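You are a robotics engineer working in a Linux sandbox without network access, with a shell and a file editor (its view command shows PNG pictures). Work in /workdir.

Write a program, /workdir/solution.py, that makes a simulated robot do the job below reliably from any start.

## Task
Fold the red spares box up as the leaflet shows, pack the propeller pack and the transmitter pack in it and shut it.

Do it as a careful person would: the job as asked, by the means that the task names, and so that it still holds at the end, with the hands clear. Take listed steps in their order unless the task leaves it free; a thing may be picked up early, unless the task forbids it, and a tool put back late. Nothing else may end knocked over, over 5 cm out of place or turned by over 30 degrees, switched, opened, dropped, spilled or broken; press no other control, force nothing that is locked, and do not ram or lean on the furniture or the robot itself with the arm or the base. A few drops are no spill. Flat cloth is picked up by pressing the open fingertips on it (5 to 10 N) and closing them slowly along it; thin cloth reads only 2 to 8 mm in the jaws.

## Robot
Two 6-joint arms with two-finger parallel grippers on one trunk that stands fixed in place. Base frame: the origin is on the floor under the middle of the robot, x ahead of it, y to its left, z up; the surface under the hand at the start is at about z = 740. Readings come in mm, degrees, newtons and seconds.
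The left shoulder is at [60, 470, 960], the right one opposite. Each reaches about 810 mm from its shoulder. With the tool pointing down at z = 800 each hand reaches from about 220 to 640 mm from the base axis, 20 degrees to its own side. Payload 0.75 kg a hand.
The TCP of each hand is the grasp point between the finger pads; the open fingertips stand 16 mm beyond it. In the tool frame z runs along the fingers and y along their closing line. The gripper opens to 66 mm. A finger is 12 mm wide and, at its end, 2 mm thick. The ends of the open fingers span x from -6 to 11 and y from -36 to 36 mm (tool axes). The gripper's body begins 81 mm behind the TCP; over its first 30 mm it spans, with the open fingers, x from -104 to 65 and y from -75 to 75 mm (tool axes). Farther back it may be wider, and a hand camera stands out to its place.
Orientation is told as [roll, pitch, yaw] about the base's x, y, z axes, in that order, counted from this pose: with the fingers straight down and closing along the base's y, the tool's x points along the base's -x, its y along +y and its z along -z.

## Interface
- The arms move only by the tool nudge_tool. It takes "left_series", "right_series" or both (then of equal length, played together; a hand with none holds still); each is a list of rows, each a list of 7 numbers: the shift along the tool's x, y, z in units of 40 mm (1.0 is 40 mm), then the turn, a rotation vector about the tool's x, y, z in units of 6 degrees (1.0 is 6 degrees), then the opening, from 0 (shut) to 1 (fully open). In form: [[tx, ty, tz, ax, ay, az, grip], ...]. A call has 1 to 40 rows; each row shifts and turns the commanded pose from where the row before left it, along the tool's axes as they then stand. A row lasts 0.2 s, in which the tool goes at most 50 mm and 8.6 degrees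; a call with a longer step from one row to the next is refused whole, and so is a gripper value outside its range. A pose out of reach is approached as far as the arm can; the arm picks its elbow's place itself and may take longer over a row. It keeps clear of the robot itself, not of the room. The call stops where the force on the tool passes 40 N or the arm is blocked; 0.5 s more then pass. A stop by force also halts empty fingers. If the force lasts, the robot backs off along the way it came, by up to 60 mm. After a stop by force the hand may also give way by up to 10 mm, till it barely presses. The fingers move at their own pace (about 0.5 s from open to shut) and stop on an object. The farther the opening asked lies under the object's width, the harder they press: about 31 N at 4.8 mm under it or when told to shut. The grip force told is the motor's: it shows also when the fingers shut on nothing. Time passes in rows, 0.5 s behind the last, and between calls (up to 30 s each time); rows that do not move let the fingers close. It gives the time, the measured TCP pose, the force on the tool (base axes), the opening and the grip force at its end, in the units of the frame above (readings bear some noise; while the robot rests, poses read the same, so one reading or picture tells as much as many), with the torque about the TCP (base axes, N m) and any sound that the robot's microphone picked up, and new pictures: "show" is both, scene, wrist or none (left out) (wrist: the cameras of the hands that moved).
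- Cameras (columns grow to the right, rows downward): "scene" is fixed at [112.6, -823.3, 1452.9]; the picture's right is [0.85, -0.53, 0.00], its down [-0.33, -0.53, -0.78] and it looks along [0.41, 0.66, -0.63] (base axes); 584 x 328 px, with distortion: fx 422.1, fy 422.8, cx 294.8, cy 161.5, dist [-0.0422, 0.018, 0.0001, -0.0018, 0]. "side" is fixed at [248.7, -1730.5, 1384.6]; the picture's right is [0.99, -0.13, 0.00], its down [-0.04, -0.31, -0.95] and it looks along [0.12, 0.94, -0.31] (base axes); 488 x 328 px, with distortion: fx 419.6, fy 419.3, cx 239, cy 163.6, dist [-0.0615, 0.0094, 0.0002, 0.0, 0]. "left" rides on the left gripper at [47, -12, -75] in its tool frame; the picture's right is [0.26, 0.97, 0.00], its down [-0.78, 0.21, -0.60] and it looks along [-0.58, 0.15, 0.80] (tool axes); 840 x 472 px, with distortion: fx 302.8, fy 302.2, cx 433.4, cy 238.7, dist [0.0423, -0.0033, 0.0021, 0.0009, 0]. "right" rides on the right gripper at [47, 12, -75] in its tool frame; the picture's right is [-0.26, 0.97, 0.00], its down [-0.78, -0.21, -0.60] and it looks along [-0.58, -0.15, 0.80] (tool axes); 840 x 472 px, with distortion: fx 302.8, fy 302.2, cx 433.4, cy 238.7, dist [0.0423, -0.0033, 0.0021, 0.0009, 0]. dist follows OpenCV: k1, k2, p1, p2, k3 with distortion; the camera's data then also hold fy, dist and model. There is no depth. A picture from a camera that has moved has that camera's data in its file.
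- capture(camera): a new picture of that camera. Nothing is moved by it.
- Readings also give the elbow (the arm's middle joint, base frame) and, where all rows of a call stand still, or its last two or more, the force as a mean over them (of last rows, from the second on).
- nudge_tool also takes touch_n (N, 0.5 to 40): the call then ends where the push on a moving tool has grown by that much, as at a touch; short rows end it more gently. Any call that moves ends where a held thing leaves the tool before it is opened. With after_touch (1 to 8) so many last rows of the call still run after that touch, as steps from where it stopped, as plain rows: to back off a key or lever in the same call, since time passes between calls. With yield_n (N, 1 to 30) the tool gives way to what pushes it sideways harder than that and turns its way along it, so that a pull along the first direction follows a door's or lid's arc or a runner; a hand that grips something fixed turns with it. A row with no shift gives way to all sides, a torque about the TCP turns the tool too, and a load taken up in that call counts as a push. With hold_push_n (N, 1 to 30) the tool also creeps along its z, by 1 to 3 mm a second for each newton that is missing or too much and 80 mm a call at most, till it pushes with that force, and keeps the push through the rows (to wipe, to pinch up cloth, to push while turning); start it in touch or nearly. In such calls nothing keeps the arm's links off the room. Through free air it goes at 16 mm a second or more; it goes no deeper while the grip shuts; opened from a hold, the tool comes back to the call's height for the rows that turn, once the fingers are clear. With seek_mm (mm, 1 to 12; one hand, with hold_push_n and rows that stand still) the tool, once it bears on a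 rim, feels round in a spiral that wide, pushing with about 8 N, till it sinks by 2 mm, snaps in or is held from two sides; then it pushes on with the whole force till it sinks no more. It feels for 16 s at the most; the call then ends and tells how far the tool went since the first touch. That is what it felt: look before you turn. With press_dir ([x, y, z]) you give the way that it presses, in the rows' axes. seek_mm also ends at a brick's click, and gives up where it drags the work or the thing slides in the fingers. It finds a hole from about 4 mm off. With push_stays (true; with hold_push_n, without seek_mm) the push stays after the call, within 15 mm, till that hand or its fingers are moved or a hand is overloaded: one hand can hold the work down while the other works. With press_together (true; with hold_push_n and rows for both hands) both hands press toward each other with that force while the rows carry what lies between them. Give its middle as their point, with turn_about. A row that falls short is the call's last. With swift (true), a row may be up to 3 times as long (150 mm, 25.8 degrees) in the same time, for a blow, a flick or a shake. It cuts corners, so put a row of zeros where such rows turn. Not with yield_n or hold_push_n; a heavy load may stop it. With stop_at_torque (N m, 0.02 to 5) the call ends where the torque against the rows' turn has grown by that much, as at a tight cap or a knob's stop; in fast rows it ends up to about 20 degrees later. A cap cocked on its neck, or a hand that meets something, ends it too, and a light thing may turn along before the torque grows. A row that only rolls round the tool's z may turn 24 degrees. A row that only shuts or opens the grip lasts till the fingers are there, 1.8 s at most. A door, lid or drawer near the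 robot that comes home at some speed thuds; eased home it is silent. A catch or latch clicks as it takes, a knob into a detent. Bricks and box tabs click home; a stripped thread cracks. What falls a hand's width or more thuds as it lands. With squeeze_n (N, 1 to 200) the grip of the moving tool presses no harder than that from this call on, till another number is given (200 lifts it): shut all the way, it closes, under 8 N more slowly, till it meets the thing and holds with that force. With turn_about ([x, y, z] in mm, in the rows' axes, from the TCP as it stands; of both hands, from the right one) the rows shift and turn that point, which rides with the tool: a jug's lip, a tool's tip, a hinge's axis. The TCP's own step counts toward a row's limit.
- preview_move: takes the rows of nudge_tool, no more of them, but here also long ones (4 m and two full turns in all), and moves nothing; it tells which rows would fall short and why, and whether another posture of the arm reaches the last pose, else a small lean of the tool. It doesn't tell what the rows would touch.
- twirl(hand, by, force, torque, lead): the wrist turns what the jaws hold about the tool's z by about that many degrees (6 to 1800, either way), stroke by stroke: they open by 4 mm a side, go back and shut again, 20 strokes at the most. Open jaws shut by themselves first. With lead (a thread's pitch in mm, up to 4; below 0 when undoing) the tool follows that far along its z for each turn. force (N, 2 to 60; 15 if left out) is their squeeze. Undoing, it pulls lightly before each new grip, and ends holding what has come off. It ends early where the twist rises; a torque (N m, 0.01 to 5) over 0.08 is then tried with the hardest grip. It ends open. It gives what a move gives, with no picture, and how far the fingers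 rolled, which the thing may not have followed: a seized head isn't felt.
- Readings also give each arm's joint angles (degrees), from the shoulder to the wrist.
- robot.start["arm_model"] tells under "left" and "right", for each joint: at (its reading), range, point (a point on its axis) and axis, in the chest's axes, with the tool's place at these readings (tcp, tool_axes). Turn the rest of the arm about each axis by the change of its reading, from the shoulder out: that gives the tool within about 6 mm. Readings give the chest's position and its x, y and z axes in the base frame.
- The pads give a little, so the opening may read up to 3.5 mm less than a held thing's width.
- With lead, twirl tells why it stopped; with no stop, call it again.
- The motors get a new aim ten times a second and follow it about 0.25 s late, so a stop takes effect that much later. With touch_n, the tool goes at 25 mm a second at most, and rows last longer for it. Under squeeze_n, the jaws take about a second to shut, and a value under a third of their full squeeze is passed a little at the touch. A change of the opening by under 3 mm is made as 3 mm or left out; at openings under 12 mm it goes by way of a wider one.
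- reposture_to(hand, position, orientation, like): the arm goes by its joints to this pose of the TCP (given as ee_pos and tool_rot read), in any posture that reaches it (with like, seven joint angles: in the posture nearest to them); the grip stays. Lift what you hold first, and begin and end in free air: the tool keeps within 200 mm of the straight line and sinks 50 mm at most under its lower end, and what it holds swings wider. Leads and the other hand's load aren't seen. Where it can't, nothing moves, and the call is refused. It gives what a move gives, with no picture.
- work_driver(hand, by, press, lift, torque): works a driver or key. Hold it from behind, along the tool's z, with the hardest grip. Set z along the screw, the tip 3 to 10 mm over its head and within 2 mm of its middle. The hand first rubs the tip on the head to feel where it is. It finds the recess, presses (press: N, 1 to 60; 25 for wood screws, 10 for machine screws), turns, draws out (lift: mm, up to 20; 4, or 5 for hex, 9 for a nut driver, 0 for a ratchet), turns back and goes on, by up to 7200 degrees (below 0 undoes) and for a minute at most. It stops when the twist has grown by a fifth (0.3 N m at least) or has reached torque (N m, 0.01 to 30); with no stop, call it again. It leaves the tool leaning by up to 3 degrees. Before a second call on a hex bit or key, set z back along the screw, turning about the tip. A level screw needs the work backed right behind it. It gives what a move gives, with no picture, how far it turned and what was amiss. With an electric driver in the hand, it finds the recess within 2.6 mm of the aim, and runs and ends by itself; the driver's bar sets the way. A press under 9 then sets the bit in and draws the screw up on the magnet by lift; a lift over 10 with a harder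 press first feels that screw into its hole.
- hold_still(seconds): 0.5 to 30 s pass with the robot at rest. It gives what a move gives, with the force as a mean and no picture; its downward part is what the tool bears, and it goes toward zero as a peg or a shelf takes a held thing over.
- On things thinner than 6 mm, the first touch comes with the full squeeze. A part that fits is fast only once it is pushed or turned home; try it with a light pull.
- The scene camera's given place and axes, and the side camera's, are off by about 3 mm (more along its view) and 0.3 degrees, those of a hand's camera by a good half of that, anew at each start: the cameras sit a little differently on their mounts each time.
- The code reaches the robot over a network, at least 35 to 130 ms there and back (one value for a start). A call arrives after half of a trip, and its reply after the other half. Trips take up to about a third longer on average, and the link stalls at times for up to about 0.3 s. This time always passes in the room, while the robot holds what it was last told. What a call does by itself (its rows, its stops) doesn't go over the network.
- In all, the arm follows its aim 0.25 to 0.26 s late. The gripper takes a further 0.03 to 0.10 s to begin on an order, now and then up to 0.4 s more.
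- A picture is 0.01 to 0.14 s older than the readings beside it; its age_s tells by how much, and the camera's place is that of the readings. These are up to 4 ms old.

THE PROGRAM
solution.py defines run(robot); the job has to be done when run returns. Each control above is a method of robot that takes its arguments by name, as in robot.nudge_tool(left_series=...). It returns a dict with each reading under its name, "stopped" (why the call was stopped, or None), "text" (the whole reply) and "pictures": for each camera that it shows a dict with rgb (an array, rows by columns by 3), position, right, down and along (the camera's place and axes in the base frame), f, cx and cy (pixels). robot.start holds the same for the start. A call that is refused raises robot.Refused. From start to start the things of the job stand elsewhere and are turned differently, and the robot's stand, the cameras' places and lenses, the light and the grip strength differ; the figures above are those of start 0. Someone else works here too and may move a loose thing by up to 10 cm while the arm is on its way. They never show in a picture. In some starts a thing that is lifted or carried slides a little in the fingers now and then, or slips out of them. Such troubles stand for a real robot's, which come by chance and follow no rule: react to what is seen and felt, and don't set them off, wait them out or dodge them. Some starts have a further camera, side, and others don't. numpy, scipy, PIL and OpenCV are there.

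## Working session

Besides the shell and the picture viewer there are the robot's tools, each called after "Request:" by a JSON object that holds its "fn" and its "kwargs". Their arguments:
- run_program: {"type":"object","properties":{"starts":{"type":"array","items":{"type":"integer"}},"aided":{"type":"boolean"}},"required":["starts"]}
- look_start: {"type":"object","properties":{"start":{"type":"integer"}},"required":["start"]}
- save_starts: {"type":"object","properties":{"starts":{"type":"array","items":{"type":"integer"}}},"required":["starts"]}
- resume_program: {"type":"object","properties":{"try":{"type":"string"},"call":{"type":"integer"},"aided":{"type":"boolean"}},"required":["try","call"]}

Start 0 reads:
t: 0.0
left_ee_pos: [280.5, 75.1, 1053.4]
left_tool_rot: [0.7, 0.4, 0.0]
left_contact_force: [0.1, 0.3, 0.4]
left_torque: [-0.02, 0.0, 0.0]
left_finger_gap: 66.0
left_grip_force: 0.0
left_joint angles: [60.8, 19.6, 0.0, 64.6, 0.0, 96.6, 60.7]
left_elbow: [136.1, 332.9, 1222.9]
right_ee_pos: [307.5, -175.4, 1069.4]
right_tool_rot: [-0.4, 0.5, 0.2]
right_contact_force: [-0.3, -0.8, 0.0]
right_torque: [0.02, -0.02, 0.0]
right_finger_gap: 66.0
right_grip_force: 0.1
right_joint angles: [49.9, 5.3, 0.0, 81.6, 0.2, 93.7, 49.7]
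right_elbow: [116.0, -402.8, 1252.9]
chest position: [0.0, -0.0, 959.9]
chest axes: [[1.0, 0.0004, 0.0], [-0.0004, 1.0, 0.0], [0.0, 0.0, 1.0]]
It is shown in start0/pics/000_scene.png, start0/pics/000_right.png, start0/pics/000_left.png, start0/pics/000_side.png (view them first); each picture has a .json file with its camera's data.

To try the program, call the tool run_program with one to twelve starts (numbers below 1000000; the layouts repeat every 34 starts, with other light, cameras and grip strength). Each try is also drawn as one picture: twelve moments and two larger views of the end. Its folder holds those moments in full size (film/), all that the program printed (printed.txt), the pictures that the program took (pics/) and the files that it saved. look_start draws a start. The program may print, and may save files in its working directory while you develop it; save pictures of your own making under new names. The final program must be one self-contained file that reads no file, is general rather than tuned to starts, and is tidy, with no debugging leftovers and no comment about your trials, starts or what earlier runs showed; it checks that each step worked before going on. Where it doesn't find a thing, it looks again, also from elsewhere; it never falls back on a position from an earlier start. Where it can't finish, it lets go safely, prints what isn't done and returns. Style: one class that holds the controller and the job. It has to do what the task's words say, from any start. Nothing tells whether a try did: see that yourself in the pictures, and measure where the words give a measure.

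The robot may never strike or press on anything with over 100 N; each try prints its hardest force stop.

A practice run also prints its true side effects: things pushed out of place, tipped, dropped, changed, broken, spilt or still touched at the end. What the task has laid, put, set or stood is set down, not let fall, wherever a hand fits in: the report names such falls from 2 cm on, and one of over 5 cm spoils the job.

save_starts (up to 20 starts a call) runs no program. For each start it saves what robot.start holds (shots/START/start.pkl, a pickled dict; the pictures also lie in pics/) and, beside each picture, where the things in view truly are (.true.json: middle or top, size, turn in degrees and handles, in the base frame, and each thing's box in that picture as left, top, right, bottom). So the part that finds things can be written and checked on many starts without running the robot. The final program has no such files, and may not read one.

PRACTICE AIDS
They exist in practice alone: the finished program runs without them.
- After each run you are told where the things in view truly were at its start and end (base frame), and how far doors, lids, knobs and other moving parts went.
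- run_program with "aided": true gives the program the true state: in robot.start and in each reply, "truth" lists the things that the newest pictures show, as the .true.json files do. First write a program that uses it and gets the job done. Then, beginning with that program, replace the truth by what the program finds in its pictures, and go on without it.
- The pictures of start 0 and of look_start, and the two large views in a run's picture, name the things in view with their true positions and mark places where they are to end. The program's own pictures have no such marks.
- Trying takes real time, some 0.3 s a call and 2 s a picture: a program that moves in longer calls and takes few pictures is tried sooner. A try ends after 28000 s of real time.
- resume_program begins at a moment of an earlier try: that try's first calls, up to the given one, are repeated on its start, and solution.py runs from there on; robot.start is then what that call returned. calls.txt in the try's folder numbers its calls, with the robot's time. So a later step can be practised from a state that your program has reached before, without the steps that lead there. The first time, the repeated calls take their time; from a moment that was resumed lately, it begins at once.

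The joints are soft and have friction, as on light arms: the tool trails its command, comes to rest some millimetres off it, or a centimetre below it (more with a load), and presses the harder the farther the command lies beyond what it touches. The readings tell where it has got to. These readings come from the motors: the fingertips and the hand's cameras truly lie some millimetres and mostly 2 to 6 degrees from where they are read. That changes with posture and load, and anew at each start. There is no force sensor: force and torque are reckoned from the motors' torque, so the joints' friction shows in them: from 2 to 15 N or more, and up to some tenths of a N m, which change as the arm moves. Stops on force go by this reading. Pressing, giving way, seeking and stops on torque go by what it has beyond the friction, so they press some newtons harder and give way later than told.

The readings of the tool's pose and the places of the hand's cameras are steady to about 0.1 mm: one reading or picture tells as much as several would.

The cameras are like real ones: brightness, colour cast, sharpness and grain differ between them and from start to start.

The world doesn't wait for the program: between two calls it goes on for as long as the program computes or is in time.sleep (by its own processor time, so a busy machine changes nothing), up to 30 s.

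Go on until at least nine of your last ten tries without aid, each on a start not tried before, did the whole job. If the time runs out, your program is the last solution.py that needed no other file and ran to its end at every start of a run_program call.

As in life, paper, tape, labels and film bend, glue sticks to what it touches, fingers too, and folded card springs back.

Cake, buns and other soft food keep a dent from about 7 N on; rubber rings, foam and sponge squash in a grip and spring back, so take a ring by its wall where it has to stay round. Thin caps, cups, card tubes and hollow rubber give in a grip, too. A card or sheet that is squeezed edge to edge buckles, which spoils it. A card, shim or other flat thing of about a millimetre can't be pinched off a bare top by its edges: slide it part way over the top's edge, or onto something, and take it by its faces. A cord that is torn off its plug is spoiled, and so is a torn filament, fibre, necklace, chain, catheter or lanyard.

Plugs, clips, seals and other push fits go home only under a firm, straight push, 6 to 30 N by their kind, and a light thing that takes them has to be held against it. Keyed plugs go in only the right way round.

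```bash
cd /workdir; ls -laR . | head -60; cat start0/pics/*.json; nproc; free -g; python3 -c "import numpy, scipy, cv2, PIL; print(numpy.__version__, scipy.__version__, cv2.__version__, PIL.__version__)"; python3 --version
```

```text
.:
total 16
drwxr-xr-x  4 agent agent 4096 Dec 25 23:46 .
drwxr-xr-x 22 root  root  4096 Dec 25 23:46 ..
drwxr-xr-x  2 agent agent 4096 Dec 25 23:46 pics
drwxr-xr-x  3 agent agent 4096 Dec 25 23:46 start0

./pics:
total 8
drwxr-xr-x 2 agent agent 4096 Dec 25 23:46 .
drwxr-xr-x 4 agent agent 4096 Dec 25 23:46 ..

./start0:
total 12
drwxr-xr-x 3 agent agent 4096 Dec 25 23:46 .
drwxr-xr-x 4 agent agent 4096 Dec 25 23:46 ..
drwxr-xr-x 2 agent agent 4096 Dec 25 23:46 pics

./start0/pics:
total 1532
drwxr-xr-x 2 agent agent   4096 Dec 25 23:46 .
drwxr-xr-x 3 agent agent   4096 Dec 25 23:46 ..
-rw-r--r-- 1 agent agent    270 Jan  1  1970 000_left.json
-rw-r--r-- 1 agent agent 538002 Jan  1  1970 000_left.png
-rw-r--r-- 1 agent agent    275 Jan  1  1970 000_right.json
-rw-r--r-- 1 agent agent 475589 Jan  1  1970 000_right.png
-rw-r--r-- 1 agent agent    274 Jan  1  1970 000_scene.json
-rw-r--r-- 1 agent agent 270549 Jan  1  1970 000_scene.png
-rw-r--r-- 1 agent agent    271 Jan  1  1970 000_side.json
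-rw-r--r-- 1 agent agent 246893 Jan  1  1970 000_side.png
{"position": [234.4, 62.3, 1128.2], "right": [-0.2545, 0.967, 0.0127], "down": [0.7804, 0.1976, 0.5932], "along": [0.5711, 0.161, -0.805], "f": 302.8, "cx": 433.4, "cy": 238.7, "fy": 302.2, "dist": [0.0423, -0.0033, 0.0021, 0.0009, 0], "model": "radial", "age_s": 0.093}{"position": [260.5, -162.1, 1144.8], "right": [0.2543, 0.967, -0.009], "down": [0.7821, -0.2002, 0.5901], "along": [0.5688, -0.1571, -0.8073], "f": 302.8, "cx": 433.4, "cy": 238.7, "fy": 302.2, "dist": [0.0423, -0.0033, 0.0021, 0.0009, 0], "model": "radial", "age_s": 0.093}{"position": [112.6, -823.3, 1452.9], "right": [0.8478, -0.5303, 0.0], "down": [-0.3321, -0.5309, -0.7796], "along": [0.4135, 0.661, -0.6262], "f": 422.1, "cx": 294.8, "cy": 161.5, "fy": 422.8, "dist": [-0.0422, 0.018, 0.0001, -0.0018, 0], "model": "radial", "age_s": 0.114}{"position": [248.7, -1730.5, 1384.6], "right": [0.9917, -0.1285, 0.0], "down": [-0.0401, -0.3097, -0.95], "along": [0.1221, 0.9421, -0.3123], "f": 419.6, "cx": 239.0, "cy": 163.6, "fy": 419.3, "dist": [-0.0615, 0.0094, 0.0002, 0.0, 0], "model": "radial", "age_s": 0.093}2
               total        used        free      shared  buff/cache   available
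Mem:               3           0           3           0           0           3
Swap:              0           0           0
2.3.5 1.16.1 4.12.0 12.3.0
Python 3.13.15
```

View /workdir/start0/pics/000_scene.png

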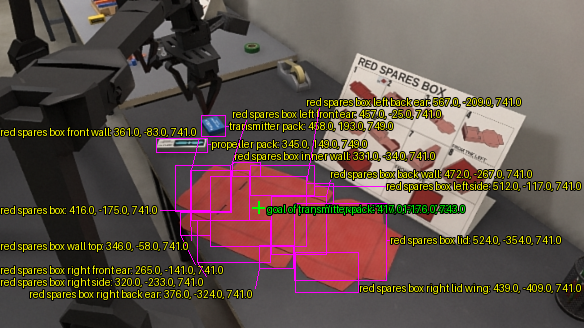

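View /workdir/start0/pics/000_right.png

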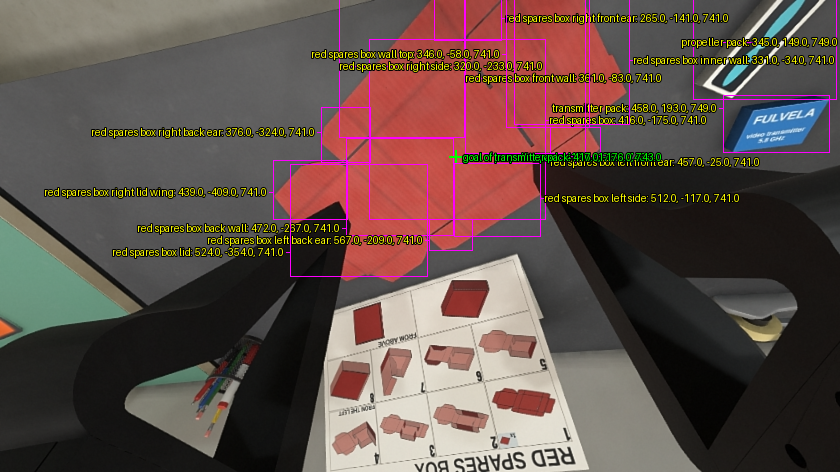

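View /workdir/start0/pics/000_left.png

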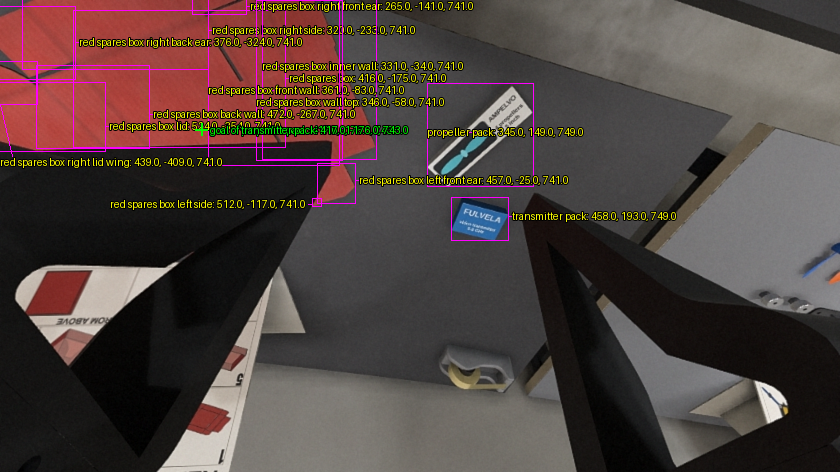

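View /workdir/start0/pics/000_side.png

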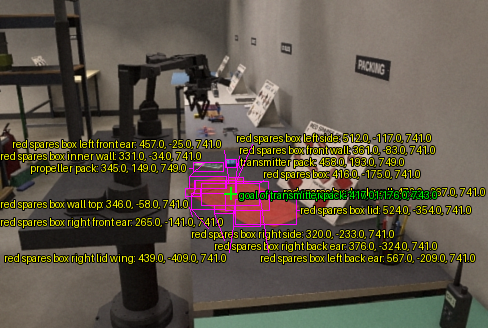

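Request:
{"fn": "save_starts", "kwargs": {"starts": [0,1,2,3,4,5,6,7,8,9,10,11,12,13,14,15,16,17,18,19]}}

```text
shots/0: start.pkl, pics/000_scene.true.json, pics/000_right.true.json, pics/000_left.true.json, pics/000_side.true.json
shots/1: start.pkl, pics/000_scene.true.json, pics/000_right.true.json, pics/000_left.true.json, pics/000_side.true.json
shots/2: start.pkl, pics/000_scene.true.json, pics/000_right.true.json, pics/000_left.true.json, pics/000_side.true.json
shots/3: start.pkl, pics/000_scene.true.json, pics/000_right.true.json, pics/000_left.true.json, pics/000_side.true.json
shots/4: start.pkl, pics/000_scene.true.json, pics/000_right.true.json, pics/000_left.true.json, pics/000_side.true.json
shots/5: start.pkl, pics/000_scene.true.json, pics/000_right.true.json, pics/000_left.true.json, pics/000_side.true.json
shots/6: start.pkl, pics/000_scene.true.json, pics/000_right.true.json, pics/000_left.true.json, pics/000_side.true.json
shots/7: start.pkl, pics/000_scene.true.json, pics/000_right.true.json, pics/000_left.true.json, pics/000_side.true.json
shots/8: start.pkl, pics/000_scene.true.json, pics/000_right.true.json, pics/000_left.true.json, pics/000_side.true.json
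shots/9: start.pkl, pics/000_scene.true.json, pics/000_right.true.json, pics/000_left.true.json, pics/000_side.true.json
shots/10: start.pkl, pics/000_scene.true.json, pics/000_right.true.json, pics/000_left.true.json, pics/000_side.true.json
shots/11: start.pkl, pics/000_scene.true.json, pics/000_right.true.json, pics/000_left.true.json, pics/000_side.true.json
shots/12: start.pkl, pics/000_scene.true.json, pics/000_right.true.json, pics/000_left.true.json, pics/000_side.true.json
shots/13: start.pkl, pics/000_scene.true.json, pics/000_right.true.json, pics/000_left.true.json, pics/000_side.true.json
shots/14: start.pkl, pics/000_scene.true.json, pics/000_right.true.json, pics/000_left.true.json, pics/000_side.true.json
shots/15: start.pkl, pics/000_scene.true.json, pics/000_right.true.json, pics/000_left.true.json, pics/000_side.true.json
shots/16: start.pkl, pics/000_scene.true.json, pics/000_right.true.json, pics/000_left.true.json, pics/000_side.true.json
shots/17: start.pkl, pics/000_scene.true.json, pics/000_right.true.json, pics/000_left.true.json, pics/000_side.true.json
shots/18: start.pkl, pics/000_scene.true.json, pics/000_right.true.json, pics/000_left.true.json, pics/000_side.true.json
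shots/19: start.pkl, pics/000_scene.true.json, pics/000_right.true.json, pics/000_left.true.json, pics/000_side.true.json
```

Request:
{"fn": "save_starts", "kwargs": {"starts": [20,21,22,23,24,25,26,27,28,29,30,31,32,33]}}

```text
shots/20: start.pkl, pics/000_scene.true.json, pics/000_right.true.json, pics/000_left.true.json, pics/000_side.true.json
shots/21: start.pkl, pics/000_scene.true.json, pics/000_right.true.json, pics/000_left.true.json, pics/000_side.true.json
shots/22: start.pkl, pics/000_scene.true.json, pics/000_right.true.json, pics/000_left.true.json, pics/000_side.true.json
shots/23: start.pkl, pics/000_scene.true.json, pics/000_right.true.json, pics/000_left.true.json, pics/000_side.true.json
shots/24: start.pkl, pics/000_scene.true.json, pics/000_right.true.json, pics/000_left.true.json, pics/000_side.true.json
shots/25: start.pkl, pics/000_scene.true.json, pics/000_right.true.json, pics/000_left.true.json, pics/000_side.true.json
shots/26: start.pkl, pics/000_scene.true.json, pics/000_right.true.json, pics/000_left.true.json, pics/000_side.true.json
shots/27: start.pkl, pics/000_scene.true.json, pics/000_right.true.json, pics/000_left.true.json, pics/000_side.true.json
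shots/28: start.pkl, pics/000_scene.true.json, pics/000_right.true.json, pics/000_left.true.json, pics/000_side.true.json
shots/29: start.pkl, pics/000_scene.true.json, pics/000_right.true.json, pics/000_left.true.json, pics/000_side.true.json
shots/30: start.pkl, pics/000_scene.true.json, pics/000_right.true.json, pics/000_left.true.json, pics/000_side.true.json
shots/31: start.pkl, pics/000_scene.true.json, pics/000_right.true.json, pics/000_left.true.json, pics/000_side.true.json
shots/32: start.pkl, pics/000_scene.true.json, pics/000_right.true.json, pics/000_left.true.json, pics/000_side.true.json
shots/33: start.pkl, pics/000_scene.true.json, pics/000_right.true.json, pics/000_left.true.json, pics/000_side.true.json
```

```bash
cd /workdir; ls -R shots/0; cat shots/0/pics/000_scene.true.json; python3 -c "
import pickle
d=pickle.load(open('shots/0/start.pkl','rb'))
for k,v in d.items():
    if k=='pictures':
        for c,p in v.items():
            print(c,{kk:(vv.shape if hasattr(vv,'shape') and vv.size>20 else vv) for kk,vv in p.items()})
    else: print(k,repr(v))
"
```

```text
shots/0:
pics
start.pkl

shots/0/pics:
000_left.json
000_left.png
000_left.true.json
000_right.json
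000_right.png
000_right.true.json
000_scene.json
000_scene.png
000_scene.true.json
000_side.json
000_side.png
000_side.true.json
{"time_s": 0.0, "things": [{"name": "red spares box", "centre": [416.0, -175.0, 741.0], "size": [173.0, 163.0, 3.0], "yaw": -149.0, "tilt": 0, "foot_top_z": [740.0, 743.0], "box": [210, 176, 306, 246]}, {"name": "propeller pack", "centre": [345.0, 149.0, 749.0], "size": [134.0, 40.0, 18.0], "yaw": 150.0, "tilt": 0, "foot_top_z": [740.0, 758.0], "box": [156, 138, 207, 152]}, {"name": "red spares box inside", "top": [417.0, -176.0, 743.0], "size": [146.0, 126.0], "yaw": -149.0}, {"name": "transmitter pack", "centre": [458.0, 193.0, 749.0], "size": [70.0, 50.0, 18.0], "yaw": 88.0, "tilt": 0, "foot_top_z": [740.0, 758.0], "box": [201, 115, 225, 136]}, {"name": "red spares box right front ear", "centre": [265.0, -141.0, 741.0], "handles": [[257.0, -119.0, 741.0]], "moves": "turns", "axis": [0.86, 0.52, 0.0], "pivot": [279.0, -166.0, 741.0], "now": -0.0, "shut_open": [90.0, 0.0], "box": [180, 212, 210, 235]}, {"name": "red spares box right side", "centre": [320.0, -233.0, 741.0], "moves": "turns", "axis": [-0.52, 0.86, 0.0], "pivot": [342.0, -220.0, 741.0], "now": 0.0, "shut_open": [90.0, 0.0], "box": [197, 220, 270, 262]}, {"name": "red spares box inner wall", "centre": [331.0, -34.0, 741.0], "handles": [[323.0, -19.0, 741.0]], "moves": "turns", "axis": [0.86, 0.52, 0.0], "pivot": [344.0, -56.0, 741.0], "now": -0.0, "shut_open": [90.0, 0.0], "box": [175, 165, 230, 211]}, {"name": "red spares box front wall", "centre": [361.0, -83.0, 741.0], "moves": "turns", "axis": [0.86, 0.52, 0.0], "pivot": [374.0, -105.0, 741.0], "now": -0.0, "shut_open": [90.0, 0.0], "box": [191, 170, 249, 220]}, {"name": "red spares box wall top", "centre": [346.0, -58.0, 741.0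], "moves": "turns", "axis": [0.86, 0.52, 0.0], "pivot": [348.0, -61.0, 741.0], "now": -0.0, "shut_open": [90.0, 0.0], "box": [190, 170, 231, 212]}, {"name": "red spares box right back ear", "centre": [376.0, -324.0, 741.0], "handles": [[390.0, -341.0, 741.0]], "moves": "turns", "axis": [-0.86, -0.52, 0.0], "pivot": [360.0, -300.0, 741.0], "now": 0.0, "shut_open": [90.0, 0.0], "box": [259, 245, 293, 268]}, {"name": "red spares box left front ear", "centre": [457.0, -25.0, 741.0], "handles": [[436.0, -11.0, 741.0]], "moves": "turns", "axis": [0.86, 0.52, 0.0], "pivot": [473.0, -50.0, 741.0], "now": -0.0, "shut_open": [90.0, 0.0], "box": [232, 162, 260, 176]}, {"name": "red spares box back wall", "centre": [472.0, -267.0, 741.0], "moves": "turns", "axis": [-0.86, -0.52, 0.0], "pivot": [458.0, -245.0, 741.0], "now": -0.0, "shut_open": [90.0, 0.0], "box": [271, 196, 326, 254]}, {"name": "red spares box left side", "centre": [512.0, -117.0, 741.0], "moves": "turns", "axis": [0.52, -0.86, 0.0], "pivot": [490.0, -130.0, 741.0], "now": 0.0, "shut_open": [90.0, 0.0], "box": [250, 165, 314, 195]}, {"name": "red spares box left back ear", "centre": [567.0, -209.0, 741.0], "handles": [[570.0, -233.0, 741.0]], "moves": "turns", "axis": [-0.86, -0.52, 0.0], "pivot": [553.0, -184.0, 741.0], "now": 0.0, "shut_open": [90.0, 0.0], "box": [306, 183, 333, 203]}, {"name": "red spares box right lid wing", "centre": [439.0, -409.0, 741.0], "handles": [[432.0, -428.0, 741.0]], "moves": "turns", "axis": [-0.52, 0.86, 0.0], "pivot": [454.0, -397.0, 741.0], "now": 0.0, "shut_open": [90.0, 0.0], "box": [295, 252, 358, 292]}, {"name": "red spares box lid", "centre": [524.0, -354.0, 741.0], "moves": "turns", "axis": [-0.86, -0.52, 0.0], "pivot": [485.0, -289.0, 741.0], "now": 0.0, "shut_open": [90.0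, 0.0], "box": [294, 203, 386, 280]}]}stopped None
text 't: 0.0\nleft_ee_pos: [280.5, 75.1, 1053.4]\nleft_tool_rot: [0.7, 0.4, 0.0]\nleft_contact_force: [0.1, 0.3, 0.4]\nleft_torque: [-0.02, 0.0, 0.0]\nleft_finger_gap: 66.0\nleft_grip_force: 0.0\nleft_joint angles: [60.8, 19.6, 0.0, 64.6, 0.0, 96.6, 60.7]\nleft_elbow: [136.1, 332.9, 1222.9]\nright_ee_pos: [307.5, -175.4, 1069.4]\nright_tool_rot: [-0.4, 0.5, 0.2]\nright_contact_force: [-0.3, -0.8, 0.0]\nright_torque: [0.02, -0.02, 0.0]\nright_finger_gap: 66.0\nright_grip_force: 0.1\nright_joint angles: [49.9, 5.3, 0.0, 81.6, 0.2, 93.7, 49.7]\nright_elbow: [116.0, -402.8, 1252.9]\nchest position: [0.0, -0.0, 959.9]\nchest axes: [[1.0, 0.0004, 0.0], [-0.0004, 1.0, 0.0], [0.0, 0.0, 1.0]]'
t 0.0
left_ee_pos [280.5, 75.1, 1053.4]
left_tool_rot [0.7, 0.4, 0.0]
left_contact_force [0.1, 0.3, 0.4]
left_torque [-0.02, 0.0, 0.0]
left_finger_gap 66.0
left_grip_force 0.0
left_joint angles [60.8, 19.6, 0.0, 64.6, 0.0, 96.6, 60.7]
left_elbow [136.1, 332.9, 1222.9]
right_ee_pos [307.5, -175.4, 1069.4]
right_tool_rot [-0.4, 0.5, 0.2]
right_contact_force [-0.3, -0.8, 0.0]
right_torque [0.02, -0.02, 0.0]
right_finger_gap 66.0
right_grip_force 0.1
right_joint angles [49.9, 5.3, 0.0, 81.6, 0.2, 93.7, 49.7]
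right_elbow [116.0, -402.8, 1252.9]
chest position [0.0, -0.0, 959.9]
chest axes [[1.0, 0.0004, 0.0], [-0.0004, 1.0, 0.0], [0.0, 0.0, 1.0]]
scene {'position': array([ 112.6, -823.3, 1452.9]), 'right': array([ 0.8478, -0.5303,  0.    ]), 'down': array([-0.3321, -0.5309, -0.7796]), 'along': array([ 0.4135,  0.661 , -0.6262]), 'f': 422.1, 'cx': 294.8, 'cy': 161.5, 'fy': 422.8, 'dist': array([-0.0422,  0.018 ,  0.0001, -0.0018,  0.    ]), 'model': 'radial', 'age_s': 0.114, 'rgb': (328, 584, 3)}
right {'position': array([ 260.5, -162.1, 1144.8]), 'right': array([ 0.2543,  0.967 , -0.009 ]), 'down': array([ 0.7821, -0.2002,  0.5901]), 'along': array([ 0.5688, -0.1571, -0.8073]), 'f': 302.8, 'cx': 433.4, 'cy': 238.7, 'fy': 302.2, 'dist': array([ 0.0423, -0.0033,  0.0021,  0.0009,  0.    ]), 'model': 'radial', 'age_s': 0.093, 'rgb': (472, 840, 3)}
left {'position': array([ 234.4,   62.3, 1128.2]), 'right': array([-0.2545,  0.967 ,  0.0127]), 'down': array([0.7804, 0.1976, 0.5932]), 'along': array([ 0.5711,  0.161 , -0.805 ]), 'f': 302.8, 'cx': 433.4, 'cy': 238.7, 'fy': 302.2, 'dist': array([ 0.0423, -0.0033,  0.0021,  0.0009,  0.    ]), 'model': 'radial', 'age_s': 0.093, 'rgb': (472, 840, 3)}
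side {'position': array([  248.7, -1730.5,  1384.6]), 'right': array([ 0.9917, -0.1285,  0.    ]), 'down': array([-0.0401, -0.3097, -0.95  ]), 'along': array([ 0.1221,  0.9421, -0.3123]), 'f': 419.6, 'cx': 239.0, 'cy': 163.6, 'fy': 419.3, 'dist': array([-0.0615,  0.0094,  0.0002,  0.    ,  0.    ]), 'model': 'radial', 'age_s': 0.093, 'rgb': (328, 488, 3)}
arm_model {'left': {'at': [60.82, 19.56, 0.0, 64.62, 0.03, 96.59, 60.74], 'range': [[-175.0, 175.0], [-104.0, 70.0], [0.0, 0.0], [2.0, 178.0], [-175.0, 175.0], [-105.0, 126.0], [-175.0, 175.0]], 'point': [[60.0, 470.0, -48.1], [60.0, 470.0, 0.0], [60.0, 470.0, 0.0], [136.3, 333.3, 262.8], [233.3, 159.6, 283.0], [281.9, 72.8, 293.2], [281.1, 74.0, 188.4]], 'axis': [[0.0, 0.0, -1.0], [0.8731, 0.4876, 0.0], [0.0, 0.0, 0.0], [0.8731, 0.4876, 0.0], [-0.4851, 0.8686, -0.1014], [0.8731, 0.4876, -0.0005], [0.007, -0.0115, 0.9999]], 'slides': [False, False, False, False, False, False, False], 'tcp': [280.5, 75.1, 93.4], 'tool_axes': [[-1.0, 0.0006, 0.0062], [0.0006, 0.9999, 0.0115], [-0.0062, 0.0115, -0.9999]]}, 'right': {'at': [49.87, 5.35, 0.0, 81.58, 0.21, 93.71, 49.68], 'range': [[-175.0, 175.0], [-104.0, 70.0], [0.0, 0.0], [2.0, 178.0], [-175.0, 175.0], [-105.0, 126.0], [-175.0, 175.0]], 'point': [[60.0, -470.0, -48.0], [60.0, -470.0, 0.0], [60.0, -470.0, 0.0], [116.2, -403.3, 293.1], [245.0, -250.6, 303.9], [309.3, -174.3, 309.2], [308.3, -174.9, 204.5]], 'axis': [[0.0, 0.0, 1.0], [-0.7645, 0.6446, 0.0], [0.0, 0.0, 0.0], [-0.7645, 0.6446, 0.0], [0.6436, 0.7635, 0.0535], [-0.7647, 0.6444, 0.0037], [-0.01, -0.0062, -0.9999]], 'slides': [False, False, False, False, False, False, False], 'tcp': [307.4, -175.5, 109.5], 'tool_axes': [[-1.0, -0.0026, 0.0092], [-0.0027, 1.0, -0.0062], [-0.0092, -0.0062, -0.9999]]}}
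```

```bash
cd /workdir; mkdir -p view; python3 -c "
import cv2, numpy as np
im=cv2.imread('shots/0/pics/000_right.png')
cv2.imwrite('view/a.png', cv2.resize(im,None,fx=2,fy=2,interpolation=cv2.INTER_CUBIC))
c=im[240:472,290:600][::-1,::-1]
cv2.imwrite('view/b.png', cv2.resize(c,None,fx=5,fy=5,interpolation=cv2.INTER_CUBIC))
ims=[cv2.imread(f'shots/{i}/pics/000_scene.png') for i in range(34)]
print(set(i.shape for i in ims))
for k in range(3):
    sub=ims[k*12:(k+1)*12]
    while len(sub)<12: sub.append(np.zeros_like(ims[0]))
    sub=[cv2.resize(s,(584,328)) for s in sub]
    for j,s in enumerate(sub): cv2.putText(s,str(k*12+j),(5,25),0,0.9,(0,255,255),2)
    cv2.imwrite(f'view/m{k}.png', np.vstack([np.hstack(sub[r*3:r*3+3]) for r in range(4)]))
"
```

```text
{(328, 584, 3)}
```

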